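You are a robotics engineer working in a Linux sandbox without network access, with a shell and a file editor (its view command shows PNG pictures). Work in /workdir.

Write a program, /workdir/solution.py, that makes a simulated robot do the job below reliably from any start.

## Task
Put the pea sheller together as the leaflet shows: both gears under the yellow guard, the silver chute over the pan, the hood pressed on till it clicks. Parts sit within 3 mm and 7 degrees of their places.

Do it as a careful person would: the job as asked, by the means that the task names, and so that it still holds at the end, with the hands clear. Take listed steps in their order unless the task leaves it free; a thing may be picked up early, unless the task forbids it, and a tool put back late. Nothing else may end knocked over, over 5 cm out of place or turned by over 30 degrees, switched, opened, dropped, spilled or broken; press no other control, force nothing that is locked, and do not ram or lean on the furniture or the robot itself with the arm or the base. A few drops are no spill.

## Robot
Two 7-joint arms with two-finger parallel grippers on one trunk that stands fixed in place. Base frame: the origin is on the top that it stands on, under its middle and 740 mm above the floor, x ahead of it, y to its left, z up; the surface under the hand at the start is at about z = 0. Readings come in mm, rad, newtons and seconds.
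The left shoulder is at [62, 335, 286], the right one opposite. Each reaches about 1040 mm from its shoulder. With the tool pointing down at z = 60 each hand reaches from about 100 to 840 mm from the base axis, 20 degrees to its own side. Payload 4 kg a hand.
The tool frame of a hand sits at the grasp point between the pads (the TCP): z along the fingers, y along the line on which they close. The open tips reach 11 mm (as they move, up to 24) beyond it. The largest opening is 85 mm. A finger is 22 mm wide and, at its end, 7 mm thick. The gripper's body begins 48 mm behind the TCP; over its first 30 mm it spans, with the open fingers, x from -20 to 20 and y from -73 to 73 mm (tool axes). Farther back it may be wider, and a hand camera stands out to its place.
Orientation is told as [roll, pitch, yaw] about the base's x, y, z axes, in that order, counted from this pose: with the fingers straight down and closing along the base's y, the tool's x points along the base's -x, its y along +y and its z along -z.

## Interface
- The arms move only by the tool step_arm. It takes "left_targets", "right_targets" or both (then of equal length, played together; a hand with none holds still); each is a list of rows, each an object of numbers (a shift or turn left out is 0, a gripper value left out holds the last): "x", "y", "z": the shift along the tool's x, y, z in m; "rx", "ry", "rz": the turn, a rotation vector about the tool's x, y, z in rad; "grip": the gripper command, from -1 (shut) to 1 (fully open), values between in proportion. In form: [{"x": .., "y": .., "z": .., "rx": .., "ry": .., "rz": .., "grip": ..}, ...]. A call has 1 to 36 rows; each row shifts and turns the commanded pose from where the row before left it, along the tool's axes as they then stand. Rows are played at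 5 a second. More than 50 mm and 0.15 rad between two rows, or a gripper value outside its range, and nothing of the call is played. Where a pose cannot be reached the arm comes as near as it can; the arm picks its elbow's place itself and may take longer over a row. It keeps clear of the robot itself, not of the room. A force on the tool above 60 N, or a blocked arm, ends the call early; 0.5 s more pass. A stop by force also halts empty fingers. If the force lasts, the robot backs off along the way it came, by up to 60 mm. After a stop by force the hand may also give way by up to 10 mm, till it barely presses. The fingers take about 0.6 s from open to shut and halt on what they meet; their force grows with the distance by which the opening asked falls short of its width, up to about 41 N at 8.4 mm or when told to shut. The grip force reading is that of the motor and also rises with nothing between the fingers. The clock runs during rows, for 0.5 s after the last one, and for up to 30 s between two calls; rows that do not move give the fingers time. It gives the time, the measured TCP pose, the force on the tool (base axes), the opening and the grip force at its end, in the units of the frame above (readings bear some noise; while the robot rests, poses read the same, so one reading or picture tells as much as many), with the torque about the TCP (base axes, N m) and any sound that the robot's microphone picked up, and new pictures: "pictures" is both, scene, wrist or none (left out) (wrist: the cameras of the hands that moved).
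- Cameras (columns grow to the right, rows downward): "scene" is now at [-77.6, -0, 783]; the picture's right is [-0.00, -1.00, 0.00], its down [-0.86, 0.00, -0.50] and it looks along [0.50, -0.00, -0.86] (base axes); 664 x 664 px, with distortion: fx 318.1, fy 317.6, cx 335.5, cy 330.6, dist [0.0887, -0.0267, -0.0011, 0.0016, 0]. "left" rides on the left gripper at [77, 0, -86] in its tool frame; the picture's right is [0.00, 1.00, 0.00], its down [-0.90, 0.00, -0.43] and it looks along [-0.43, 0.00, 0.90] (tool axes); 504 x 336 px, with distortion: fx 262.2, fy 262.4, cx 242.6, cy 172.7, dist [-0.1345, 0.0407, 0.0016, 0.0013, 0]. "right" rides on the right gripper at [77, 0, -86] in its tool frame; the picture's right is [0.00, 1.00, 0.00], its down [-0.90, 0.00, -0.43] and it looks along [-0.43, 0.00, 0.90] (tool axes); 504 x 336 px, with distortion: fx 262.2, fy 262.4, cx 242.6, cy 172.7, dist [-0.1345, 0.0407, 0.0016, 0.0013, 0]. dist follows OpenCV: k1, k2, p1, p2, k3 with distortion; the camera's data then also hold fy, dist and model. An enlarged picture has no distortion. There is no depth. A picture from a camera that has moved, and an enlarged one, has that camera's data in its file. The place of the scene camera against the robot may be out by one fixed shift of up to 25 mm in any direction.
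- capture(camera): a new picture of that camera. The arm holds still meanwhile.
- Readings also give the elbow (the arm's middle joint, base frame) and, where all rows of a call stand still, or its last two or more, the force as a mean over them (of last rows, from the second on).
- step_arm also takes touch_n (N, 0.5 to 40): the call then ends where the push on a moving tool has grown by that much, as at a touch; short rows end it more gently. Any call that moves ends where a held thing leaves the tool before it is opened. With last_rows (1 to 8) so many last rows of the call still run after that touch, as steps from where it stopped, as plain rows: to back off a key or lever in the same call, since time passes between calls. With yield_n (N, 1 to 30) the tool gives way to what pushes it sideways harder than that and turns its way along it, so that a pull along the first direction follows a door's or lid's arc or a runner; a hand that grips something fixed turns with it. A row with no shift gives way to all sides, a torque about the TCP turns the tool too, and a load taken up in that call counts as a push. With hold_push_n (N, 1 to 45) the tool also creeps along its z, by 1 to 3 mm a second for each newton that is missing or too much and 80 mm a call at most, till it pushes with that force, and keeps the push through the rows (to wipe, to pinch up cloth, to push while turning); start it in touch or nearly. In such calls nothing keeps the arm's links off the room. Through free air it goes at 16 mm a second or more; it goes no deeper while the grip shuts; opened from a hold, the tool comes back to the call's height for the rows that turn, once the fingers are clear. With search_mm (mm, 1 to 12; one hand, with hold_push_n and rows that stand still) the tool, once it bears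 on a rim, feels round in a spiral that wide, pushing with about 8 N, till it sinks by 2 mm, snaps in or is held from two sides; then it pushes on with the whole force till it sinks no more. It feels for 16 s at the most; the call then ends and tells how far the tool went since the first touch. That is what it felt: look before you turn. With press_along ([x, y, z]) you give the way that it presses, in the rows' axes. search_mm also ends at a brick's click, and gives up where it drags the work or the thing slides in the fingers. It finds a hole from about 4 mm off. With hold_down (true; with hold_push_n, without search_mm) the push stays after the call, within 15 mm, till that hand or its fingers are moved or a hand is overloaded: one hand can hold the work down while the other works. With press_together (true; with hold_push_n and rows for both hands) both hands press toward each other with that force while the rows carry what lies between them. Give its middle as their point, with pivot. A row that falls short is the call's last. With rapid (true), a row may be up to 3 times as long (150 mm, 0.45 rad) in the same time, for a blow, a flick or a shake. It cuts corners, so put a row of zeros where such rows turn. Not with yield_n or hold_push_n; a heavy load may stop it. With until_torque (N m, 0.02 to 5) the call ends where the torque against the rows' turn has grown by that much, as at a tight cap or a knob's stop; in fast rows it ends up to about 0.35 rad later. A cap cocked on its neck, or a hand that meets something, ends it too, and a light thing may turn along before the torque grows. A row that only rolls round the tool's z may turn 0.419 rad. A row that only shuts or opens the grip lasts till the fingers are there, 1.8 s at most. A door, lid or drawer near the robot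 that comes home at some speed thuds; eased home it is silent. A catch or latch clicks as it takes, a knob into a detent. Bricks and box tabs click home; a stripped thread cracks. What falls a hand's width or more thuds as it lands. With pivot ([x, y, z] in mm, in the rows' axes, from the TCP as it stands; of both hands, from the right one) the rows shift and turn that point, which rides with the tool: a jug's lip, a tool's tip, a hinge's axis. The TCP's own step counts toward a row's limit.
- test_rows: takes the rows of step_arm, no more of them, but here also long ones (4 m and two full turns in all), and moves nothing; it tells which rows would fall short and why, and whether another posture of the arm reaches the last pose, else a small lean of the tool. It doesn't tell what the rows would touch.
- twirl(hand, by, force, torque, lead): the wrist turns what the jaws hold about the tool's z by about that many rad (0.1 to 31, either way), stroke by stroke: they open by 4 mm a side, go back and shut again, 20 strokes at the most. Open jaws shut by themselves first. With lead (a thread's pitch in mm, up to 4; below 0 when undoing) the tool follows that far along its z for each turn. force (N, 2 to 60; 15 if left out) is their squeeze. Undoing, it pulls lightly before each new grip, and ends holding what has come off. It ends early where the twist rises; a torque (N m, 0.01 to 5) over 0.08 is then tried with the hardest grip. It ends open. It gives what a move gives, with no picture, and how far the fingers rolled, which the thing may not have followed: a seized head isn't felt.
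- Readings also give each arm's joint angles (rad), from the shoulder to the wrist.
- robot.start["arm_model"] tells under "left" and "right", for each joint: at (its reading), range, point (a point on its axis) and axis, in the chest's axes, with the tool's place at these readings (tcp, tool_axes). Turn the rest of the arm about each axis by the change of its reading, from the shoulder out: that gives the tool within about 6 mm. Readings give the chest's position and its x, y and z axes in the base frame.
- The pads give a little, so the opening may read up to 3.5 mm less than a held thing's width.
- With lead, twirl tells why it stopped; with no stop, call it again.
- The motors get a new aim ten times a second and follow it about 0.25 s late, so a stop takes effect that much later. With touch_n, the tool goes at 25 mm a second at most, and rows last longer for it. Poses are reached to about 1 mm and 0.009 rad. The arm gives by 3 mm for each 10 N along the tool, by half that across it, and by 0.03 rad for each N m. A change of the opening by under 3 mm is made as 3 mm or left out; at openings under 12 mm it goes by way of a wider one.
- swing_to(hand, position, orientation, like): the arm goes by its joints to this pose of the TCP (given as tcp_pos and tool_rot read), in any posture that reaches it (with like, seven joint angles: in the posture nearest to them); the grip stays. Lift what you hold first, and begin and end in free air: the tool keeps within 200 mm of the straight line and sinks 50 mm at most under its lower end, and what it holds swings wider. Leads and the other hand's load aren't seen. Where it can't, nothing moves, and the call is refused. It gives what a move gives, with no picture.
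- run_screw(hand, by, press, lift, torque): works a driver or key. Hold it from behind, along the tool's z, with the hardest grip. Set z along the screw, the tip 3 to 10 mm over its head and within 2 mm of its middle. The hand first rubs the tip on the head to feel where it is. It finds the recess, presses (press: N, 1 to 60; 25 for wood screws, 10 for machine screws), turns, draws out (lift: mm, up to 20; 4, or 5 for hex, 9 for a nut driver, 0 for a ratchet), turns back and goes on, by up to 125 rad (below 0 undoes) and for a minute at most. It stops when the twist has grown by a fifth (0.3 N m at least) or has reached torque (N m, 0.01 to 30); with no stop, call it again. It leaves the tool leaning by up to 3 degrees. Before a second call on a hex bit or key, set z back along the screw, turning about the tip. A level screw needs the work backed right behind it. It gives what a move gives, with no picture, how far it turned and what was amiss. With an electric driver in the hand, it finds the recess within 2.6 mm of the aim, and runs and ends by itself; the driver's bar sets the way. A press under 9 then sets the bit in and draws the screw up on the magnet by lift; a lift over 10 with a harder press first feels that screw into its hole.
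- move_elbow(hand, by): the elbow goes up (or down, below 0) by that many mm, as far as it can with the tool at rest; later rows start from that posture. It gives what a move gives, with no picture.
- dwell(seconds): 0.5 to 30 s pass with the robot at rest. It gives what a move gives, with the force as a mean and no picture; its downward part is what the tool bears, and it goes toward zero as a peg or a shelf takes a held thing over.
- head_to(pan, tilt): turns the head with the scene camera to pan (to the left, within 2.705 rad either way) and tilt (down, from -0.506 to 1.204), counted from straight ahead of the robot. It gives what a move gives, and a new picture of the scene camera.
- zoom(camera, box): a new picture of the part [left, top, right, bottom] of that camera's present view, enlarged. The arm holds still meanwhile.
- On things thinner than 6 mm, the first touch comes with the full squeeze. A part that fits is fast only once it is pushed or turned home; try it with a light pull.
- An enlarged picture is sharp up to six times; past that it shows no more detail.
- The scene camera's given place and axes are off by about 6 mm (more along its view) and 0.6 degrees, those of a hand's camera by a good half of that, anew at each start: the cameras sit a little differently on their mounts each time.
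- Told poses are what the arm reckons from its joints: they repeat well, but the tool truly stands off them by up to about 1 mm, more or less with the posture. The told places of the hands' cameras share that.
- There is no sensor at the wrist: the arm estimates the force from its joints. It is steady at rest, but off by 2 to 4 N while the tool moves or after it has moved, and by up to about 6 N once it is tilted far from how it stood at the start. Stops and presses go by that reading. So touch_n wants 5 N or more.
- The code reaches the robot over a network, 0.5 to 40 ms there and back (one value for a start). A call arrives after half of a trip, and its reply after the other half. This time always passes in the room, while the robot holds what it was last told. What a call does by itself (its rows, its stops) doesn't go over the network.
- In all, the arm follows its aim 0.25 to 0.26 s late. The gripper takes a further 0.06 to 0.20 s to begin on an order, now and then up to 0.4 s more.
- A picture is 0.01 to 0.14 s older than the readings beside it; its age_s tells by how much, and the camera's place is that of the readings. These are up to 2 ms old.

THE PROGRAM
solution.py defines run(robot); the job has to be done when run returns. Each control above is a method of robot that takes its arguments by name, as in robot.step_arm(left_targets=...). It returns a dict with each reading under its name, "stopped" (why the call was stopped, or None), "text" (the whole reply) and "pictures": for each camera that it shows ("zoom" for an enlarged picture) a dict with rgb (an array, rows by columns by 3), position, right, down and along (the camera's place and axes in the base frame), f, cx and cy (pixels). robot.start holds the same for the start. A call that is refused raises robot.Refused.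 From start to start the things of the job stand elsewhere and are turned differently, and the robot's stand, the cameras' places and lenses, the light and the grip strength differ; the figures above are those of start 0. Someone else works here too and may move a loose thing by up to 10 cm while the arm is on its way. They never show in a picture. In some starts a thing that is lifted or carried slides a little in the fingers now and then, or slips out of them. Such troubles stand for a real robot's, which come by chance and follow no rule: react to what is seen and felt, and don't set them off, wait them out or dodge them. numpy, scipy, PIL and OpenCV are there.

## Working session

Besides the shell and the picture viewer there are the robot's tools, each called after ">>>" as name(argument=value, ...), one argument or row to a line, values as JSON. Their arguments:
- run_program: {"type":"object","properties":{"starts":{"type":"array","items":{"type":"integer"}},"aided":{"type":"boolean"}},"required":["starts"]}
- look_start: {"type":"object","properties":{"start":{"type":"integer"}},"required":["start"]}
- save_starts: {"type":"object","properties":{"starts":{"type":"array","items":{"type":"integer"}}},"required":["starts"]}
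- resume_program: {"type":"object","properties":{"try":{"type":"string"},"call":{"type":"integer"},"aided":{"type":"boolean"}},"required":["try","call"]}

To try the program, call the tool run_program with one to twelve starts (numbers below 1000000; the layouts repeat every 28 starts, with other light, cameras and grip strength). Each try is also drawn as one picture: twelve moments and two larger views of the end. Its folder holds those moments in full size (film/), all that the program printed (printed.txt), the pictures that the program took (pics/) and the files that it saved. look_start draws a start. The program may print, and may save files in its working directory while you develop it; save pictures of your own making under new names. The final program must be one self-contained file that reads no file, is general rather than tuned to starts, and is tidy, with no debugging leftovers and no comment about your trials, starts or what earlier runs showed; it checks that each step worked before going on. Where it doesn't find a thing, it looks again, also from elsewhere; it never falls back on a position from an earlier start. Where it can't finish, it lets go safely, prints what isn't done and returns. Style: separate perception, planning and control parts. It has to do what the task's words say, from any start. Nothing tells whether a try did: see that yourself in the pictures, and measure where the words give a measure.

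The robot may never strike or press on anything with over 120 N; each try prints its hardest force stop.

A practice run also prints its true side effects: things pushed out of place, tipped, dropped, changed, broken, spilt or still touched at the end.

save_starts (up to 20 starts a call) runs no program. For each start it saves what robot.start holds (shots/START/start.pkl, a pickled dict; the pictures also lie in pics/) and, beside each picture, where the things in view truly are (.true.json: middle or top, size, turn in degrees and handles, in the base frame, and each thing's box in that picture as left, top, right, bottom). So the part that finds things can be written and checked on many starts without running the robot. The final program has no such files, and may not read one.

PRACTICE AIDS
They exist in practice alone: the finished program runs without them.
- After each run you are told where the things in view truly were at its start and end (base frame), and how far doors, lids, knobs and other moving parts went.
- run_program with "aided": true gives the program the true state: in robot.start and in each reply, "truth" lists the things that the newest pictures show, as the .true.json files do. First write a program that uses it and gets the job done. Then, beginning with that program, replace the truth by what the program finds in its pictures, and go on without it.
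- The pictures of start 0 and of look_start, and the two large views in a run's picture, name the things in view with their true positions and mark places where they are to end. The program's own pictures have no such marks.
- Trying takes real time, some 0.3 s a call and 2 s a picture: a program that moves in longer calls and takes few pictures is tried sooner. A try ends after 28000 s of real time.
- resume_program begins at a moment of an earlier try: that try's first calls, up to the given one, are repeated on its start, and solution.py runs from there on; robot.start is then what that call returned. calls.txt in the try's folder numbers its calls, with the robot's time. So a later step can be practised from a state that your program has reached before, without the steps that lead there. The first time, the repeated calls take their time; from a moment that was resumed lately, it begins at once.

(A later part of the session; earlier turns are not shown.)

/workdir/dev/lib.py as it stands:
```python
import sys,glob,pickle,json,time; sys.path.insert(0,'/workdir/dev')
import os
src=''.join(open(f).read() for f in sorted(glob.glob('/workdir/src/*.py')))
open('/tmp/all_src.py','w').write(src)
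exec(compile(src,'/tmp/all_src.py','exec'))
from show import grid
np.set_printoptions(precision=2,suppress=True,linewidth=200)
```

```bash
cd /workdir; sed -n 1,380p src/30_perception.py
```

```text
# =============================================================================================
# Perception: finding the drawings in pictures
# =============================================================================================

SURE = .5       # the score from which a sighting counts
CLEAR = .63     # and from which there is no need to look for a better one
REVERSALS = {BRONZE: X, PRESSURE: X, GUARD: X, PLAIN: Z}    # a half turn about this axis changes the outline little


def ramp(value, zero, one):
    return np.clip((value - zero) / (one - zero), 0, 1)


def hues_of(rgb):
    """Logarithms of red against green, of blue against green and of the brightness. Glare cuts green off."""
    red, green, blue = np.moveaxis(rgb.astype(np.float32) + 4, -1, 0)
    return np.log(np.array([red / green, (blue / green) ** (1 + ramp(green, 250, 258)), (red + green + blue) / 3]))


def quartered(image):
    return cv2.resize(image, None, fx=1 / 4, fy=1 / 4, interpolation=cv2.INTER_AREA)


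def grey(red, blue):
    return ramp(np.abs(red), .3, .18) * ramp(np.abs(blue + .04), .34, .22)


PAINTS = {
    'red': lambda red, blue, light: ramp(red, .2, .45) * ramp(red + blue, -.05, .2),
    'green': lambda red, blue, light: ramp(red, .06, -.06) * ramp(blue + .2 * red, .02, -.08),
    'yellow': lambda red, blue, light: ramp(blue, -.12, -.3) * ramp(np.abs(red - .33), .45, .3) * ramp(light, -1.5, -1),
    'bronze': lambda red, blue, light: ramp(blue + 1.3 * red, -.1, -.25) * ramp(red, -.1, 0) * ramp(light, -1.5, -1),
    'wood': lambda red, blue, light: ramp(blue, -.1, -.22) * ramp(red, -.02, .08) * ramp(red, .7, .5),
    'white': lambda red, blue, light: grey(red, blue) * ramp(light, -1.1, -.6),
    'silver': lambda red, blue, light: grey(red, blue),
    'shade': lambda red, blue, light: np.ones_like(light),
    'black': lambda red, blue, light: grey(red, blue) * ramp(light, -.1, -.45),
}


class View:
    """A picture without distortion, the camera that took it, and the known bodies in it."""

    def __init__(self, rgb, f, middle, camera, hiders=(), light=None):
        self.rgb, self.f, self.middle, self.camera = rgb, f, np.array(middle, float), camera
        self.hiders = list(hiders)
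        self.light = np.median(hues_of(rgb[::8, ::8])[2]) if light is None else light
        self._paints = {}

    def with_hiders(self, hiders):
        return View(self.rgb, self.f, self.middle, self.camera, hiders, self.light)

    @property
    def eye(self):
        return self.camera[:3, 3]

    def pixels(self, points):
        local = apply(inverse(self.camera), points)
        return local[..., :2] / np.maximum(local[..., 2:], 1) * self.f + self.middle

    def points_at(self, pixels, on, normal=Z):
        """Where the pixels' rays meet the plane through the point 'on'."""
        rays = np.insert((pixels - self.middle) / self.f, 2, 1, axis=-1) @ self.camera[:3, :3].T
        return self.eye + rays * np.abs(((on - self.eye) @ normal) / (rays @ normal))[..., None]

    def grain(self, point):
        """Millimetres per pixel at a point."""
        return apply(inverse(self.camera), point)[2] / self.f

    def crop(self, point, radius, grain):
        """The view round a point, resampled to that many millimetres per pixel."""
        scale, half = self.grain(point) / grain, int(radius / grain)
        shift = half - self.pixels(point) * scale
        source = cv2.GaussianBlur(self.rgb, (0, 0), .45 / scale) if scale < .7 else self.rgb
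        rgb = cv2.warpAffine(source, np.c_[np.eye(2) * scale, shift], (2 * half + 1,) * 2,
                             borderMode=cv2.BORDER_REPLICATE)
        return View(rgb, self.f * scale, self.middle * scale + shift, self.camera, self.hiders, self.light)

    def shows(self, points):
        """Which points lie in the picture with nothing before them."""
        pixels = self.pixels(points)
        shown = np.all((pixels > 2) & (pixels < np.array(self.rgb.shape[1::-1]) - 3), axis=1)
        return shown & in_sight(points, self.eye, self.hiders)

    def tones(self):
        return cv2.GaussianBlur((255 * (self.rgb / 255) ** .7).astype(np.float32), (0, 0), .8)

    def hues(self):
        return hues_of(cv2.GaussianBlur(self.rgb, (0, 0), 1))

    def paint(self, name):
        """How well each pixel goes with a colour."""
        if name not in self._paints:
            self._paints[name] = PAINTS[name](self.hues[0], self.hues[1], self.hues[2] - self.light)
        return self._paints[name]

    def slopes(self):
        return [cv2.Sobel(self.tones, cv2.CV_32F, *order) / 8 for order in ((1, 0), (0, 1))]

    def texture(self):
        """The products xx, yy and xy of the sharp edges' unit normals, at a quarter of the size."""
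        right, down = self.slopes
        products = np.stack([np.sum(a * b, axis=2) for a, b in ((right, right), (down, down), (right, down))], axis=2)
        power = products[..., :1] + products[..., 1:2] + 1e-6
        return quartered(products / power * ramp(np.sqrt(power), 5, 14))

    def strokes(self):
        """For eight directions, how surely an edge that faces that way runs through or near each pixel."""
        right, down = self.slopes
        maps = []
        for angle in np.arange(8) * np.pi / 8:
            c, s = np.float32(np.cos(angle)), np.float32(np.sin(angle))
            across, along = np.linalg.norm(c * right + s * down, axis=2), np.linalg.norm(c * down - s * right, axis=2)
            line = np.zeros((3, 3), np.uint8)
            line[1 + round(s), 1 + round(c)] = line[1 - round(s), 1 - round(c)] = 1
            ridge = ramp(across - along, 1, 6) * (across >= cv2.dilate(across, line))
            maps.append(np.maximum.reduce([weight * cv2.dilate(ridge, np.ones((size, size), np.uint8))
                                           for size, weight in ((1, 1), (3, .75), (5, .25))]))
        return np.array(maps)


def in_sight(points, eye, bodies):
    """Which points none of the bodies hides from the eye."""
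    shown = np.ones(len(points), bool)
    rays = points - eye
    for body in bodies:
        nearest = np.clip(rays @ (body.centre - eye) / np.sum(rays * rays, axis=1), 0, 1)
        test = shown & (np.linalg.norm(eye + rays * nearest[:, None] - body.centre, axis=1) < body.shape.radius)
        if test.any():
            shown[test] = ~body.hides(points[test], eye, body.blur)
    return shown


def facing_of(across):
    """To which of the eight directions of strokes these directions in a picture belong."""
    return np.round(np.arctan2(across[..., 1], across[..., 0]) * 8 / np.pi).astype(int) % 8


def outline(view, shape, at, most):
    """The edge points of a shape that a view shows, their pixels, the directions across the edges there,
    and what share they are of all that face the camera."""
    points, tangents = shape.edges_seen(apply(inverse(at), view.eye), most)
    shown = view.shows(apply(at, points))
    pixels = view.pixels(apply(at, points[shown]))
    along = unit(view.pixels(apply(at, points[shown] + .5 * tangents[shown])) - pixels)
    return points[shown], pixels, along[:, ::-1] * (-1, 1), shown.sum() / max(len(shown), 1)


def painted(view, shape, at, most):
    """For each colour of a shape, the pixels at which a view should show it."""
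    points, paints = shape.skin_seen(apply(inverse(at), view.eye), most)
    points = apply(at, points)
    shown = view.shows(points)
    pixels = np.round(view.pixels(points)).astype(int)
    groups = {name: pixels[shown & (paints == name)] for name in shape.paints}
    return {name: group for name, group in groups.items() if len(group) > 3}


def nearest_edges(view, pixels, across, reach):
    """How far across each pixel the best edge within reach lies, and how clear it is."""
    steps = np.arange(-reach - 2, reach + 3)
    lines = pixels[:, None] + across[:, None] * steps[:, None]
    profile = 0
    for side in range(-2, 3):
        at = (lines + side * across[:, None, ::-1] * (1, -1)).astype(np.float32)
        profile += cv2.remap(view.tones, at[..., 0], at[..., 1], cv2.INTER_LINEAR, borderMode=cv2.BORDER_REPLICATE) / 5
    slope = np.linalg.norm(profile[:, 2:] - profile[:, :-2], axis=2) / 2
    middle = slope[:, 1:-1]
    peaks = (middle >= slope[:, :-2]) & (middle > slope[:, 2:]) & (middle > 2)
    merit = peaks * np.sqrt(middle) * np.exp(-.5 * (steps[2:-2] / (.6 * reach)) ** 2)
    rows, best = np.arange(len(pixels)), merit.argmax(axis=1)
    before, peak, after = (slope[rows, best + k] for k in range(3))
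    offsets = steps[2:-2][best] + .5 * (before - after) / np.minimum(before - 2 * peak + after, -1e-6)
    found = merit[rows, best] > 0
    return np.where(found, offsets, 0), found * np.minimum(peak / 8, 1)


def adjust(shape, views, placing, spread, reaches, start=0):
    """The unknowns x that best lay the shape, at the pose placing(x, view), onto the edges in all views.
    The unknowns are expected near zero, within their spread."""
    spread = np.array(spread, float)
    x = np.zeros(len(spread)) + start
    for reach in reaches:
        matches, weights, scales = [], [], []
        for view in views:
            at = placing(x, view)
            points, pixels, across, _ = outline(view, shape, at, 900)
            if len(points):
                span = max(2, int(reach / view.grain(apply(at, shape.middle))))
                offsets, clearness = nearest_edges(view, pixels, across, span)
                matches.append((view, points, pixels + across * offsets[:, None], across))
                weights.append(clearness)
                scales.append(np.full(len(points), .4 * span))
        if not matches:
            break

        def misses(trial):
            return np.concatenate([np.sum((view.pixels(apply(placing(trial, view), points)) - targets) * across, axis=1)
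                                   for view, points, targets, across in matches])
        miss, weights, scales = misses(x), np.concatenate(weights), np.concatenate(scales)
        slopes = np.array([(misses(x + probe / 1000) - miss) * 1000 for probe in np.diag(spread)]).T
        step = np.zeros(len(x))
        for _ in range(6):
            trusted = slopes.T * weights / (1 + ((miss + slopes @ step) / scales) ** 2) ** 2 / 2
            step = np.linalg.solve(trusted @ slopes + np.eye(len(x)), -trusted @ miss - x / spread)
        x = x + step * spread
    return x


@dataclass(eq=False)
class Sighting:
    pose: np.ndarray
    score: float = 0.0
    shown: float = 0.0      # the share of its outline that nothing hides
    colours: int = 0        # how many of its colours could be checked


def score_of(seen):
    return seen.score


def support(view, pixels, across, grain):
    """For each of these pixels of an outline, how surely an edge runs through it."""
    slack = np.hypot(.7, .35 / grain)
    offsets, clearness = nearest_edges(view, pixels, across, int(2 * slack + 1))
    return ramp(clearness, .1, .6) * np.exp(-.5 * (offsets / slack) ** 2)


def judge(view, shape, at):
    """How well a shape at a pose accounts for what the view shows there."""
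    _, pixels, across, shown = outline(view, shape, at, 600)
    spots = painted(view, shape, at, 80)
    colours = [view.paint(name)[spots[name][:, 1], spots[name][:, 0]].mean() for name in spots]
    if len(pixels) < 12 or not colours:
        return Sighting(at)
    edges = support(view, pixels, across, view.grain(apply(at, shape.middle))).mean()
    return Sighting(at, edges * ramp(min(colours), 0, .65) * ramp(shown, .05, .3), shown, len(set(spots) - {'shade'}))


def refine(view, shape, guess, spread, reach, axes=np.eye(3)):
    """Fit a shape that is near a guess; spread bounds the shifts and turns of its middle in the given axes."""
    pivot = pose(apply(guess, shape.middle), axes)
    rest = inverse(pivot) @ guess
    finest = np.clip(2.5 * view.grain(pivot[:3, 3]), .5, reach)
    x = adjust(shape, [view], lambda x, _: pivot @ nudge(x) @ rest, spread, np.geomspace(reach, finest, 6))
    return judge(view, shape, pivot @ nudge(x) @ rest)


def polished(view, shape, seen, spread, axes):
    """A middling sighting, or a better one next to it: the two edges of a thin wall are easily mistaken."""
    for _ in range(2):
        if not .4 < seen.score < .85:
            break
        hops = np.array(list(itertools.product((-1, 0, 1), repeat=2))) * np.minimum(spread[:2], 1.6) @ axes.T[:2]
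        better = max((refine(view, shape, shifted(seen.pose, hop), spread, 1.2, axes) for hop in hops), key=score_of)
        if better.score < seen.score + .04:
            break
        seen = better
    return seen


def coarse_grain(shape):
    return max(.75, shape.radius / 40)


def turn_steps(shape, span):
    """Angles up to span either way, close enough together for a search."""
    count = int(np.ceil(span * shape.radius / (2.8 * coarse_grain(shape))))
    return np.arange(-count, count + 1) * span / max(count, 1)


def locate(view, shape, guesses, reach, spread, axes=np.eye(3)):
    """The best sighting of a shape within reach (across and down the picture) of any of the guesses, which
    share about one middle. They are slid in the plane of the first two axes; the best few are then fitted."""
    middle, grain = apply(guesses[0], shape.middle), coarse_grain(shape)
    size = np.linalg.norm(shape.verts - shape.middle, axis=1).max()
    patch = view.crop(middle, 1.3 * size + np.max(reach) + 6 * grain, grain)
    span = (np.ones(2) * reach / grain).astype(int)

    def slide(maps, pixels, *first):
        windows = sliding_window_view(maps, 2 * span[::-1] + 1, axis=(-2, -1))
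        column, row = np.clip(np.round(pixels).astype(int) - span, 0, len(patch.rgb) - 2 * span - 1).T
        return windows[(*first, row, column)].sum(axis=0) / (len(pixels) + 4)
    ranked = []
    for guess in guesses:
        _, pixels, across, _ = outline(patch, shape, guess, 260)
        colours = [slide(patch.paint(name), spots) for name, spots in painted(patch, shape, guess, 40).items()]
        if len(pixels) > 10 and colours:
            merit = slide(patch.strokes, pixels, facing_of(across)) * (.3 + np.mean(colours, axis=0))
            shift = np.array(np.unravel_index(merit.argmax(), merit.shape)[::-1]) - span
            start = apply(guess, shape.middle)
            moved = patch.points_at(patch.pixels(start) + shift, start, axes[:, 2]) - start
            ranked.append((merit.max(), shifted(guess, moved)))
    ranked.sort(key=lambda entry: -entry[0])
    best, tried = Sighting(guesses[0]), []
    for merit, guess in ranked:
        if len(tried) == 4 or merit < max(.3, .82 * ranked[0][0]):
            break
        if all(angle_between(guess, other) > .2 or gap_between(guess, other) > 3 * grain for other in tried):
            tried.append(guess)
            best = max(best, refine(view, shape, guess, spread, 2.8 * grain, axes), key=score_of)
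    return polished(view, shape, best, spread, axes) if view.grain(middle) < .6 else best


def lying_spread(kind):
    """How far a thing may be off its resting pose: rollers may lean on something, and the frame is first seen
    by a camera whose height is still in doubt."""
    if kind is FRAME:
        return 15, 15, 15, .0003, .0003, .2
    return (10, 10, 4, .06, .06, .2) if kind in (PLAIN, CRANK) else (10, 10, .5, .005, .005, .2)


def grounded(view, kind, seen):
    """A sighting, slid along the line of sight onto the table or the board if it all but rests there."""
    down, twin = kind.down_of(seen.pose)
    middle = apply(seen.pose, kind.shape.middle)
    level = turned_about(seen.pose, middle, rotvec_of(rotation_between(twin[:3, :3] @ down, -Z)))
    lift = min(np.array([0, BOARD_TOP]) - apply(level, kind.shape.verts)[:, 2].min(), key=abs)
    if kind is FRAME or abs(lift) > 5 or angle_between(level, seen.pose) > .09:
        return seen
    ray = middle - view.eye
    level = shifted(level, ray * lift / ray[2])
    return replace(seen, pose=level) if judge(view, kind.shape, level).score > seen.score - .2 else seen


def likelihood(kind, seen):
    """What speaks for a sighting against others: a good fit, of much of a big thing, that lies in a usual way."""
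    fullness = .15 * seen.colours + .3 * seen.shown + .2 * np.log(kind.shape.radius / 40)
    return seen.score * (.6 + fullness) - .14 * (not kind.lies_ready(seen.pose))


def likeliest(view, kind, sightings):
    return grounded(view, kind, max(sightings, key=functools.partial(likelihood, kind)))


def locate_lying(view, kind, point, reach, downs, floor):
    """Look for a kind of thing near a point, lying any way round with one of these sides down."""
    sightings = []
    for _, group in itertools.groupby(downs, lambda down: tuple(down) if kind.readiness(down) > .99 else None):
        guesses = []
        for down in group:
            alike = sum(down @ twin[:3, :3] @ down > .99 for twin in kind.twins)
            middle = view.points_at(view.pixels(point), apply(kind.resting(down, 0, 0, 0, floor), kind.shape.middle))
            guesses += [kind.resting(down, *middle[:2], yaw, floor)
                        for yaw in turn_steps(kind.shape, np.pi / alike)[1:]]
        sightings.append(locate(view, kind.shape, guesses, reach, lying_spread(kind)))
    return likeliest(view, kind, sightings)


def blobs(view, kind, floor, allowed, most):
    """Points over a floor where the view shows unexplained corners in a kind's colour, the likeliest first."""
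    shape = kind.shape
    height = apply(kind.resting(kind.downs[0], 0, 0, 0, floor), shape.middle)
    grain = view.grain(view.points_at(np.array(view.rgb.shape[1::-1]) / 2, height))
    size = min(shape.step * np.sqrt(shape.paints[shape.paint].sum()), 1.2 * shape.radius) / grain / 4
    colour, texture = quartered(view.paint(shape.paint)), view.texture
    rows, columns = np.nonzero(cv2.dilate(texture.sum(axis=2), np.ones((9, 9), np.uint8)) > .05)
    points = view.points_at(np.c_[columns, rows] * 4 + 1.5, Z * (floor + 3))
    free = np.zeros_like(colour)
    free[rows, columns] = allowed(points) & in_sight(points, view.eye, view.hiders)
    xx, yy, xy = np.moveaxis(cv2.GaussianBlur(texture * free[..., None], (0, 0), size / 2), -1, 0)
    corners = np.maximum(xx + yy - np.hypot(xx - yy, 2 * xy), 0)
    likely = np.sqrt(corners * size) * cv2.GaussianBlur(colour * free, (0, 0), size / 2.5)
    peaks = (likely >= cv2.dilate(likely, np.ones((int(size) | 3,) * 2, np.uint8))) & (likely > .12)
    rows, columns = np.nonzero(peaks)
    order = np.argsort(-likely[rows, columns])[:most]
    return view.points_at(np.c_[columns, rows][order] * 4 + 1.5, height)


def overlap(view, *pair):
    """Whether two bodies would take up much the same place in a view."""
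    return any(other.hides(2 * apply(one.pose, thinned(one.shape.skin, 150)) - view.eye, view.eye, 2).mean() > .5
               for one, other in (pair, pair[::-1]))
```

```bash
cd /workdir; sed -n 380,700p src/30_perception.py
```

```text
               for one, other in (pair, pair[::-1]))


def discover(view, wanted, allowed, floor=0.0, anyhow=False, claims=()):
    """The wanted things that a view shows, up to so many of each kind, lying as they usually do or 'anyhow'.
    Where several kinds fit one thing the fullest fit has it; 'claims' are earlier sightings that compete for it."""
    wanted, claims, hiders, tried, found = dict(wanted), list(claims), view.hiders, [], []

    def scan(kind):
        downs = [down for down in kind.downs if anyhow or kind.readiness(down) > .99]
        for point in blobs(view, kind, floor, functools.partial(allowed, kind), wanted[kind] + 5):
            if sum(other is kind and seen.score > CLEAR and seen.shown > .75 for other, seen in claims) >= wanted[kind]:
                return
            if all(other is not kind or np.linalg.norm(point - spot) > 6 for other, spot in tried):
                tried.append((kind, point))
                claims.append((kind, locate_lying(view, kind, point, 7 + .45 * kind.shape.radius, downs, floor)))

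    for least in (CLEAR, CLEAR, SURE, SURE):
        for kind in wanted:
            if wanted[kind] > sum(other is kind and seen.score > least for other, seen in claims):
                scan(kind)
        for kind, seen in sorted(claims, key=lambda claim: -likelihood(*claim)):
            thing = Thing(kind.shape, seen.pose, 3, kind)
            if wanted[kind] > 0 and seen.score + .05 * seen.colours > least + .05:
                claims.remove((kind, seen))
                if not any(overlap(view, thing, other) for other in found):
                    wanted[kind] -= 1
                    found.append(thing)
        view.hiders = hiders + found
    return found


def discover_leaflet(view, allowed):
    """The leaflet's pose, or None. Its sheet is found as a patch of printed paper, and then fitted by its border."""
    blank = cv2.morphologyEx(cv2.blur(view.rgb, (3, 3)), cv2.MORPH_CLOSE, np.ones((35, 35), np.uint8))
    red, blue, light = hues_of(quartered(blank))
    ink = cv2.GaussianBlur(ramp(light - hues_of(quartered(view.rgb))[2], .05, .15), (0, 0), 4)
    bright = ramp(light - np.percentile(light, 99), -.4, -.2) * ramp(light - view.light, .1, .3)
    paper = np.pad(grey(red, blue) * bright * ramp(ink, .03, .15), 1)
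    corners = LEAFLET.shape.prisms[0].verts[[0, 1, 4]]
    across, up = (grid.reshape(-1, 1) for grid in np.meshgrid(*[np.linspace(-.06, 1.06, 10)] * 2))
    sheet = corners[0] + across * (corners[2] - corners[0]) + up * (corners[1] - corners[0])
    inside = ((np.abs(across - .5) < .5) & (np.abs(up - .5) < .5))[:, 0]
    weights = np.where(inside, 1 / inside.sum(), -1 / (~inside).sum())

    def paper_at(points):
        column, row = np.moveaxis(np.clip(view.pixels(points) / 4 + 1, 0, np.array(paper.shape[::-1]) - 1), -1, 0)
        return paper[row.astype(int), column.astype(int)]
    spots = np.stack(np.meshgrid(np.arange(0, 1100, 15.), np.arange(-800, 800, 15.), 0.), axis=-1).reshape(-1, 3)
    spots = spots[allowed(spots) & (paper_at(spots + Z * sheet[:, 2].mean()) > .3)]
    if not len(spots):
        return None
    yaws = np.arange(90) * np.pi / 45
    merits = np.array([paper_at(spots[:, None] + apply(planar(0, 0, yaw), sheet)) @ weights for yaw in yaws])
    if merits.max() < .6:
        return None
    yaw, spot = np.unravel_index(merits.argmax(), merits.shape)
    blank = View(blank, view.f, view.middle, view.camera, view.hiders, view.light)
    return refine(blank, LEAFLET.shape, planar(*spots[spot, :2], yaws[yaw]), (15, 15, .1, 3e-4, 3e-4, .05), 14).pose


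def lookalikes(kind, at):
    """The pose, and those that a poor view may have taken for it."""
    if kind is GUARD:
        return [at, at @ pose(kind.shape.centre) @ HALF_TURN @ pose(-kind.shape.centre)]
    if kind is CRANK:
        return [at, at @ pose(rotation=turn(X * (np.pi + np.sign(at[2, 1]) * .164)))]
    return [at]


def turned_about(at, point, rotvec):
    return pose(point, turn(rotvec)) @ pose(-point) @ at


def locate_near(view, kind, at, reach):
    """Look for a lying thing that was last seen at a pose."""
    middle = apply(at, kind.shape.middle)
    guesses = [[turned_about(alike, middle, Z * yaw) for yaw in turn_steps(kind.shape, .3)]
               for alike in lookalikes(kind, at)]
    return likeliest(view, kind, [locate(view, kind.shape, group, reach, lying_spread(kind)) for group in guesses])


def backing(view, shape, at, rival):
    """How well a view bears out those edges of a shape at a pose that it wouldn't have at a rival pose;
    a half if there are none."""
    (_, pixels, across, _), (_, others, ways, _) = (outline(view, shape, one, 900) for one in (at, rival))
    grain = view.grain(apply(at, shape.middle))
    gaps, near = (pixels[:, None] - others) * grain, max(1, 2.5 * grain)
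    shared = ((np.abs(across @ ways.T) > .85) & (np.abs(np.sum(gaps * across[:, None], axis=2)) < near)
              & (np.linalg.norm(gaps, axis=2) < near + 1.5 * shape.step))
    own = ~shared.any(axis=1)
    return (support(view, pixels[own], across[own], grain).sum() + 3) / (own.sum() + 6) if own.any() else .5


def right_way_round(view, kind, seen):
    """A sighting, or its reverse if the few edges in which the two differ speak for that."""
    if kind not in REVERSALS:
        return seen
    shape = kind.shape
    reverse = seen.pose @ turned_about(np.eye(4), shape.middle, REVERSALS[kind] * np.pi)
    other = refine(view, shape, reverse, lying_spread(kind), 1.5)
    lead = backing(view, shape, other.pose, seen.pose) - backing(view, shape, seen.pose, other.pose)
    return grounded(view, kind, other) if lead > .04 and other.score > seen.score - .2 else seen


def locate_afresh(view, kind, at, floor):
    """Look closely for a lying thing that was last seen at a pose, but may lie otherwise."""
    seen = locate_near(view, kind, at, 20)
    if seen.score < SURE + .08 or not kind.lies_ready(seen.pose):
        other = locate_lying(view, kind, apply(at, kind.shape.centre), 24, kind.downs, floor)
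        seen = max(seen, other, key=functools.partial(likelihood, kind))
    return seen


def locate_held(view, kind, tool, grip):
    """Look for a part between the pads, where it may have slid or swung since it was at 'grip' in the tool's axes."""
    axes, pads = tool[:3, :3], apply(tool, 16 * Z)
    alikes = lookalikes(kind, tool @ grip) if kind is GUARD else [tool @ grip]

    def within(swing, slides):
        guesses = [shifted(turned_about(alike, pads, axes[:, 1] * angle), axes[:, 2] * slide)
                   for alike in alikes for angle in turn_steps(kind.shape, swing) for slide in slides]
        return locate(view, kind.shape, guesses, (1.5, 4 + 14 * swing), (3, .4, 3, .015, .1, .015), axes)
    still = refine(view, kind.shape, tool @ grip, (3, .4, 3, .015, .03, .015), 2, axes)
    near, far = within(.07, (0, 2)), within(.45, (0, -3, 3, 6, 9))
    return max(near, far, still, key=lambda seen: seen.score - .02 * (seen is not near)
               - .3 * min(angle_between(seen.pose, alike) for alike in alikes))


def locate_seated(view, kind, seat):
    """Look for a part at its seat or, if it isn't plainly there, caught above it. A crank may still be swinging."""
    shape = PLAIN.shape if kind is CRANK else kind.shape
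    spread = (1, 1, 1, .02, .02, .02)
    home = refine(view, shape, seat, spread, 2)
    caught = locate(view, shape, [shifted(seat, Z * height) for height in range(4, 65, 4)], 3, spread)
    return caught if caught.score > home.score + .15 else home


@functools.cache
def aspects(shape):
    """Directions all round a shape and, for each, what shows from there: points on edges, the edges' directions,
    and points in the shape's own colour. The points count from its middle."""
    heights, angles = np.linspace(-.995, .995, 200), 2.4 * np.arange(200)
    directions = np.c_[np.c_[np.cos(angles), np.sin(angles)] * np.sqrt(1 - heights ** 2)[:, None], heights]
    table = []
    for eye in shape.middle + 280 * directions:
        (points, tangents), (skin, paints) = shape.edges_seen(eye, 400), shape.skin_seen(eye, 100)
        skin = np.vstack([skin[paints == shape.paint], shape.middle])
        table.append([rows[np.linspace(0, len(rows) - 1, count).astype(int)]
                      for rows, count in ((points - shape.middle, 72), (tangents, 72), (skin - shape.middle, 24))])
    return [np.array(column, np.float32) for column in (directions, *zip(*table))]


def strange_strokes(view):
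    """A view's strokes, without those that the known bodies account for."""
    known = np.zeros(view.strokes.shape, np.uint8)
    for body in view.hiders:
        rest = view.with_hiders(other for other in view.hiders if other is not body)
        _, pixels, across, _ = outline(rest, body.shape, body.pose, 4000)
        known[(facing_of(across), *np.round(pixels).astype(int).T[::-1])] = 1
    known = np.array([cv2.dilate(layer, np.ones((5, 5), np.uint8)) for layer in known])
    return view.strokes * (1 - .7 * (known | np.roll(known, 1, axis=0) | np.roll(known, -1, axis=0)))


def merits(view, strokes, shape, places, rotations):
    """Roughly how well each of many poses of a shape, given by its middle and its rotation, goes with a view."""
    directions, edges, tangents, skin = aspects(shape)
    places = apply(inverse(view.camera), places).astype(np.float32)
    axes = (np.swapaxes(rotations, 1, 2) @ view.camera[:3, :3]).astype(np.float32)
    aspect = np.argmin((axes @ places[..., None])[..., 0] @ directions.T, axis=1)

    def at(points):
        local = points[aspect] @ axes + places[:, None]
        pixels = (local[..., :2] / local[..., 2:] * view.f + view.middle + .5).astype(int)
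        return tuple(np.moveaxis(np.clip(pixels, 0, np.array(view.rgb.shape[1::-1]) - 1), -1, 0)[::-1])
    facing = facing_of((tangents[aspect] @ axes)[..., 1::-1] * (-1, 1))
    return strokes[(facing, *at(edges))].mean(axis=1) * (.1 + view.paint(shape.paint)[at(skin)].mean(axis=1))


def best_apart(places, merit, cell, each, most):
    """The indices of the most deserving places, up to 'each' from any one cell of a grid."""
    order = np.argsort(-merit)
    cells = np.unique(np.round(places[order] / cell), axis=0, return_inverse=True)[1].ravel()
    grouped = np.argsort(cells, kind='stable')
    rank = np.empty_like(grouped)
    rank[grouped] = np.arange(len(cells)) - np.searchsorted(cells[grouped], cells[grouped])
    return order[rank < each][:most]


class Dragnet:
    """A search in several views for a part that may lie in any way, on or in the bodies round a point.
    Many poses are drawn by lot, and the best are varied again and again in finer and finer pictures."""

    def __init__(self, views, kind, centre, bodies, lots):
        self.views = [view.with_hiders(view.hiders + bodies) for view in views]
        self.kind, self.centre, self.bodies, self.lots = kind, centre, bodies, lots
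        self.shape = PLAIN.shape if kind is CRANK else kind.shape
        self.size = np.linalg.norm(self.shape.verts - self.shape.middle, axis=1).max()

    def seeds(self, patches):
        """Places close to a support where the views show edges in the part's colour, and each view's say there."""
        places = self.centre + self.lots.uniform((-150, -150, -70), (150, 150, 110), (100000, 3))
        room = np.min([places[:, 2]] + [body.shape.distance(apply(inverse(body.pose), places))
                                        for body in self.bodies], axis=0)
        places = places[(room > 4) & (room < .8 * self.size)]
        say = np.array([.15 + .85 * view.shows(places) for view in self.views])
        say, votes = say / np.maximum(say.sum(axis=0), 2), 0
        for (patch, strokes), weight in zip(patches, say):
            blur = functools.partial(cv2.GaussianBlur, ksize=(0, 0), sigmaX=.3 * self.size / patch.grain(self.centre))
            likely = blur(patch.paint(self.shape.paint) * blur(strokes.max(axis=0).astype(np.float32)))
            votes += weight * likely[tuple(np.clip(patch.pixels(places), 0, len(likely) - 1).astype(int).T[::-1])]
        chosen = np.repeat(best_apart(places, votes, .7 * self.size, 3, 1500), 30)
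        return places[chosen], say[:, chosen]

    def attitudes(self, count):
        """Rotations, of which half are those of a part that lies on a level support."""
        level = np.array([self.kind.resting(down, 0, 0, yaw)[:3, :3]
                          for down in self.kind.downs for yaw in np.arange(48) * np.pi / 24])
        rotations = Rotation.from_quat(self.lots.normal(size=(count, 4))).as_matrix()
        rotations[::2] = self.lots.choice(level, len(rotations[::2]))
        return rotations

    def guesses(self):
        """Some likely poses, in many different places."""
        places = None
        for grain, each, most, noise in ((min(self.size / 16, 2.4), 50, 1500, .3), (min(self.size / 22, 1.8), 10, 300, .18),
                                         (min(self.size / 32, 1.3), 3, 75, .08)):
            crops = [view.crop(self.centre, 170, grain) for view in self.views]
            patches = [(patch, strange_strokes(patch)) for patch in crops]

            def merit_of(at, turned, weights):
                return sum(weight * merits(*patch, self.shape, at, turned) for patch, weight in zip(patches, weights))
            if places is None:
                places, say = self.seeds(patches)
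                rotations = self.attitudes(len(places))
            kept = best_apart(places, merit_of(places, rotations, say), self.size, each, most)
            places, rotations, say, brood = places[kept], rotations[kept], say[:, kept], min(60, 9000 // most)
            for _ in range(4):
                steps = self.lots.normal(0, noise, (len(kept), brood, 6)) * np.linspace(0, 1, brood)[:, None]
                steps = steps.reshape(-1, 6)
                places = np.repeat(places, brood, axis=0) + steps[:, :3] * self.size / 2
                rotations = Rotation.from_rotvec(steps[:, 3:]).as_matrix() @ np.repeat(rotations, brood, axis=0)
                merit = merit_of(places, rotations, np.repeat(say, brood, axis=1))
                best = merit.reshape(-1, brood).argmax(axis=1) + brood * np.arange(len(kept))
                places, rotations, merit = places[best], rotations[best], merit[best]
        return [pose(places[k] - rotations[k] @ self.shape.middle, rotations[k])
                for k in best_apart(places, merit, self.size, 2, 36)]

    def judged(self, shape, at):
        seen = [judge(view, shape, at) for view in self.views]
        shown = np.array([one.shown for one in seen])
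        return Sighting(at, shown @ [one.score for one in seen] / max(shown.sum(), 1.2), shown.mean())

    def fitted(self, shape, guess):
        pivot = pose(apply(guess, shape.middle))
        rest = inverse(pivot) @ guess
        x = adjust(shape, self.views, lambda x, _: pivot @ nudge(x) @ rest, (5, 5, 5, .2, .2, .2), (2.5, 2, 1.6, 1.3, 1))
        return self.judged(shape, pivot @ nudge(x) @ rest)

    def haul(self, hunches=()):
        """The best sighting. 'Hunches' are poses that are worth a try in any case."""
        shape = self.kind.shape
        found = max((self.fitted(self.shape, guess) for guess in (*self.guesses(), *hunches)), key=score_of).pose
        turns = [np.eye(4)] + [turned_about(np.eye(4), self.shape.middle, axis * np.pi) for axis in (X, Y, Z)]
        if self.kind is CRANK:
            turns = sorted((way @ pose(rotation=turn(X * roll)) for way in turns[::3] for roll in np.arange(0, 6.3, .1)),
                           key=lambda way: -self.judged(shape, found @ way).score)[:4]
        best = max((self.fitted(shape, found @ way) for way in turns), key=score_of)
        if self.kind is PLAIN:
            best.pose = best.pose @ pose(rotation=turn(-X * np.arctan2(*best.pose[2, 1:3])))
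        return best


def calibrate(views, frame, spread):
    """The frame's pose, and the hand camera's error on its mount, from that camera's views of the frame."""
    spread, corners = np.r_[spread, 3.5, 3.5, 3.5, .008, .008, .008], thinned(FRAME.shape.verts, 20)
    rough = [(view, locate_near(view, FRAME, frame, 18)) for view in views]

    def placing(x, view):
        return view.camera @ inverse(nudge(x[6:])) @ inverse(view.camera) @ frame @ nudge(x[:6])

    def misses(x):
        gaps = [view.pixels(apply(placing(x, view), corners)) - view.pixels(apply(seen.pose, corners))
                for view, seen in rough if seen.score > SURE]
        return np.r_[np.ravel(gaps) / 3, x / spread]
    start = least_squares(misses, np.zeros(12), x_scale=spread).x
    x = adjust(FRAME.shape, views, placing, spread, (3, 2.5, 2, 1.5, 1, 1, .7), start)
    score = np.mean([judge(view, FRAME.shape, placing(x, view)).score for view in views])
    return frame @ nudge(x[:6]), nudge(x[6:]), score


def stitched(tiles):
    """One view from enlarged pictures that a camera took from one place."""
    f = max(tile.f for tile in tiles)
    corners = [(np.array([(0, 0), tile.rgb.shape[1::-1]]) - tile.middle) * f / tile.f for tile in tiles]
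    lo, hi = np.min(corners, axis=(0, 1)), np.max(corners, axis=(0, 1))
    rgb = np.zeros((*(hi - lo).astype(int)[::-1], 3), np.uint8)
    for tile in tiles:
        scale = f / tile.f
        cv2.warpAffine(tile.rgb, np.c_[np.eye(2) * scale, -lo - scale * tile.middle], rgb.shape[1::-1], rgb,
                       cv2.INTER_CUBIC, cv2.BORDER_TRANSPARENT)
    return View(rgb, f, -lo, tiles[0].camera, tiles[0].hiders)
```

```bash
cd /workdir; cat dev/t30.py; echo ------; cat dev/try_astray.py; echo ------; cat dev/t31.py; echo -----; cat dev/build.sh; echo ----; cat dev/ed.py
```

```text
from cases import *
run,n=sys.argv[1].split(':'); c=[c for c in cases(run,['haul']) if c[1]==int(n)][0]
views,kind,centre,h=c[2]; bodies=views[0].hiders[3:]
for seed in eval(sys.argv[2]):
    vs=[v.with_hiders(v.hiders[:3]) for v in views]; t0=time.process_time()
    s=Dragnet(vs,kind,centre,bodies,np.random.default_rng(seed)).haul(h)
    print(seed,'%.2f %.2f'%(s.score,s.shown),apply(s.pose,kind.shape.centre).round(),'tilt %.0f'%np.degrees(np.arccos(s.pose[2,2])),'low %.0f'%apply(s.pose,kind.shape.verts)[:,2].min(),'%.0fs'%(time.process_time()-t0),flush=True)
------
from astray import *
from lib import *
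if __name__=='__main__':
    ims=[]; sel=eval(sys.argv[1])
    for k,(run,n,views,kind,frame,i,T) in enumerate(astray_cases()):
        if k not in sel: continue
        centre=apply(frame,72*Z); near=[t for t in T if np.abs(np.array(t['centre'])-centre)[:2].max()<170]
        t0=time.process_time(); print(k,run[9:],kind.name[:6],end=' ')
        s=Dragnet(views,kind,centre,views[0].hiders[1:],np.random.default_rng(0)).haul(); c=apply(s.pose,kind.shape.centre)
        V=apply(s.pose,kind.shape.verts); bc=(V.min(0)+V.max(0))/2
        t=min(near,key=lambda t:np.linalg.norm(t['centre']-c)) if near else None
        print('-> %.2f shown %.2f'%(s.score,s.shown),'at',apply(inverse(frame),c).round(),'err',min(np.linalg.norm(c-t['centre']),np.linalg.norm(bc-t['centre'])).round(1) if t else None,'tilt %.0f'%np.degrees(np.arccos(s.pose[2,2])),t and t['tilt'],'%.0fs'%(time.process_time()-t0),flush=True)
        ims.append((k,s.pose,s.score))
    pickle.dump(ims,open(f'/tmp/ims{sys.argv[2]}.pkl','wb'))
------
from cases import *
run,n=sys.argv[1].split(':'); c=[c for c in cases(run,['haul']) if c[1]==int(n)][0]
views,kind,centre,h=c[2]; bodies=views[0].hiders[3:]; name='roller hood' if kind is HOOD else kind.name
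t=min((t for t in c[4]['t'] if t['name']==name),key=lambda t:np.linalg.norm(t['centre']-centre))
vs=[v.with_hiders(v.hiders[:3]) for v in views]; net=Dragnet(vs,kind,centre,bodies,np.random.default_rng(0)); sh=kind.shape
G=[]
for a in np.arange(24)*np.pi/12:
  for b in np.arange(36)*np.pi/18:
    R=turn(Z*a)@turn(X*np.radians(t['tilt']))@turn(Z*b)
    V=sh.verts@R.T; G.append(pose(t['centre']-(V.min(0)+V.max(0))/2,R)); G.append(pose(t['centre']-R@sh.centre,R))
crops=[v.crop(centre,170,1.8) for v in net.views]; P=[(p,strange_strokes(p)) for p in crops]
pl=np.array([apply(g,sh.middle) for g in G]); Rs=np.array([g[:3,:3] for g in G])
m=sum(merits(*p,sh,pl,Rs) for p in P)/4
S=[net.fitted(sh,G[k]) for k in np.argsort(-m)[:30]]; s=max(S,key=score_of); s=net.fitted(sh,s.pose)
print('%.2f %.2f'%(s.score,s.shown),apply(s.pose,sh.centre).round(),t['centre'],'tilt %.0f'%np.degrees(np.arccos(s.pose[2,2])),[round(judge(v,sh,s.pose).score,2) for v in net.views])
print('merit',[merits(*p,sh,apply(s.pose,sh.middle)[None],s.pose[None,:3,:3]).round(2) for p in P],'size',net.size)
mid=apply(s.pose,sh.middle)[None]; print('room',min([mid[0,2]]+[b.shape.distance(apply(inverse(b.pose),mid))[0] for b in bodies]),[v.shows(mid) for v in net.views])
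for g in net.guesses()[:5]: print(apply(g,sh.centre).round(),[merits(*p,sh,apply(g,sh.middle)[None],g[None,:3,:3]).round(2) for p in P])
grid([draw(v.crop(apply(s.pose,sh.centre),90,.46),[(sh,s.pose,'x')],size=390) for v in net.views],4,1,gamma=1)
-----
# build.sh [debug [RESUME [LAST]]]
cd /workdir; cat src/*.py > solution.py
if [ -n "$1" ]; then printf "\nRESUME = ${2:-None}\nLAST = ${3:-None}\nDROPS = ${DROPS:-0}\n" >> solution.py; cat dev/debug.py >> solution.py; fi
python -c "import ast;ast.parse(open('/workdir/solution.py').read())" && wc -l solution.py
----
def sub(p,*pairs):
    p='/workdir/src/'+p if '/' not in p else p; s=open(p).read()
    for a,b in zip(pairs[::2],pairs[1::2]):
        assert s.count(a)==1,(p,a,s.count(a)); s=s.replace(a,b)
    open(p,'w').write(s)
def block(p,start,end,new):
    p='/workdir/src/'+p if '/' not in p else p; s=open(p).read(); assert s.count(start)==1,(start,s.count(start)); a=s.index(start); b=s.index(end,a+1) if end else len(s)
    open(p,'w').write(s[:a]+new+s[b:])
```

```bash
cd /workdir; cp -r src /tmp/src_021; cd dev; timeout 550 python t30.py 021_start126:359 "range(5)"; timeout 100 python t31.py 021_start126:359
```

```text
0 0.38 0.71 [ 435. -115.   33.] tilt 150 low 4 19s
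1 0.45 0.46 [ 444. -113.   18.] tilt 6 low -8 19s
2 0.36 0.43 [ 446. -105.   20.] tilt 24 low -19 18s
3 0.40 0.39 [ 447. -113.   20.] tilt 17 low -12 17s
4 0.33 0.52 [ 495. -141.   10.] tilt 70 low -33 17s
0.73 0.80 [ 441. -112.   47.] [440.0, -113.0, 47.0] tilt 151 [np.float64(0.76), np.float64(0.75), np.float64(0.71), np.float64(0.71)]
merit [array([0.57]), array([0.46]), array([0.58]), array([0.55])] size 64.31634570322964
room 21.467914181145886 [array([ True]), array([ True]), array([ True]), array([ True])]
[ 440. -112.   41.] [array([0.48]), array([0.48]), array([0.4]), array([0.45])]
[ 434. -115.   32.] [array([0.31]), array([0.47]), array([0.42]), array([0.52])]
[484. -94.  57.] [array([0.58]), array([0.42]), array([0.3]), array([0.37])]
[ 467. -117.   33.] [array([0.29]), array([0.38]), array([0.43]), array([0.54])]
[ 443. -113.   27.] [array([0.52]), array([0.44]), array([0.29]), array([0.55])]
```

```bash
cd /workdir; cat dev/astray.py; cat dev/cases.py | head -60
```

```text
from cases import *
def astray_cases(prefix='018'):
    for d in sorted(glob.glob(f'/workdir/runs/{prefix}*')):
        run=os.path.basename(d); seen=[]
        for c in cases(run,['astray']):
            views,kind,frame,i=c[2]; name='roller hood' if kind is HOOD else kind.name
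            T=[t for t in c[4]['t'] if t['name']==name]
            yield run,c[1],views,kind,frame,i,T
if __name__=='__main__':
    for run,n,views,kind,frame,i,T in astray_cases():
        print(run,n,kind.name,len(views),views[0].rgb.shape[:2],round(views[0].grain(apply(frame,70*Z)),2),[(apply(inverse(frame),t['centre']).round().astype(int).tolist(),t['tilt']) for t in T])
import lib
from lib import *
lib.RESUME=lib.LAST=None
exec(open('/workdir/dev/debug.py').read().split('class _Spy')[0],lib.__dict__)
_load=lib._load
def cases(run,name=None): return [c for c in _load(f'/workdir/runs/{run}/cases.pkl') if name is None or c[0] in name]
def draw(v,items,s=1,hiders=False,size=None):
    if size: s=size/v.rgb.shape[1]
    im=cv2.resize((255*(v.rgb/255.)**.75).astype(np.uint8),None,fx=s,fy=s,interpolation=cv2.INTER_CUBIC if s>=1 else cv2.INTER_AREA)
    if hiders: items=[(b.shape,b.pose,'',(0,255,255)) for b in v.hiders]+list(items)
    for sh,T,lab,*col in items:
        if T is None: continue
        p,_=sh.edges_seen(apply(inverse(T),v.eye),900); p=apply(T,p); p=p[apply(inverse(v.camera),p)[:,2]>5]
        if not col and len(p): p=p[v.shows(p)]
        for u in (v.pixels(p)+.5)*s-.5:
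            if np.abs(u).max()<9000: cv2.circle(im,(int(u[0]*16),int(u[1]*16)),8,col[0] if col else (255,0,255),-1,cv2.LINE_AA,4)
        if lab: cv2.putText(im,lab,(4,16),0,.5,(255,255,0),1,cv2.LINE_AA)
    return im
def show(c,run='',**k):
    name,n,a,r,t=c; lab=f'{run[4:]} #{n} {name[-6:]} '
    if name in('overview','all_round'): return [draw(a[0],[],**k)]
    if name=='discover_leaflet': return [draw(a[0],[(LEAFLET.shape,r,lab)],**k)]
    if name=='calibrate': return [draw(View(v.rgb,v.f,v.middle,v.camera@r[1],v.hiders),[(FRAME.shape,r[0],lab)],**k) for v in a[0]]
    return [draw(a[0],[(getattr(a[1],'shape',a[1]),r.pose,lab+f'{r.score:.2f}')],**k)]
if __name__=='__main__':
    ims=[]
    for spec in sys.argv[2:]:
        run,_,cond=spec.partition(':'); run=os.path.basename(glob.glob(f'/workdir/runs/{run}')[-1])
        for c in cases(run):
            name,n=c[:2]; kind=getattr(c[2][1],'name','') if len(c[2])>1 else ''; score=getattr(c[3],'score',1)
            if not cond or eval(cond): ims+=show(c,run,**eval(f'dict({sys.argv[1]})'))
    grid(ims,min(len(ims),max(1,1560//ims[0].shape[1])),1,gamma=1)
```

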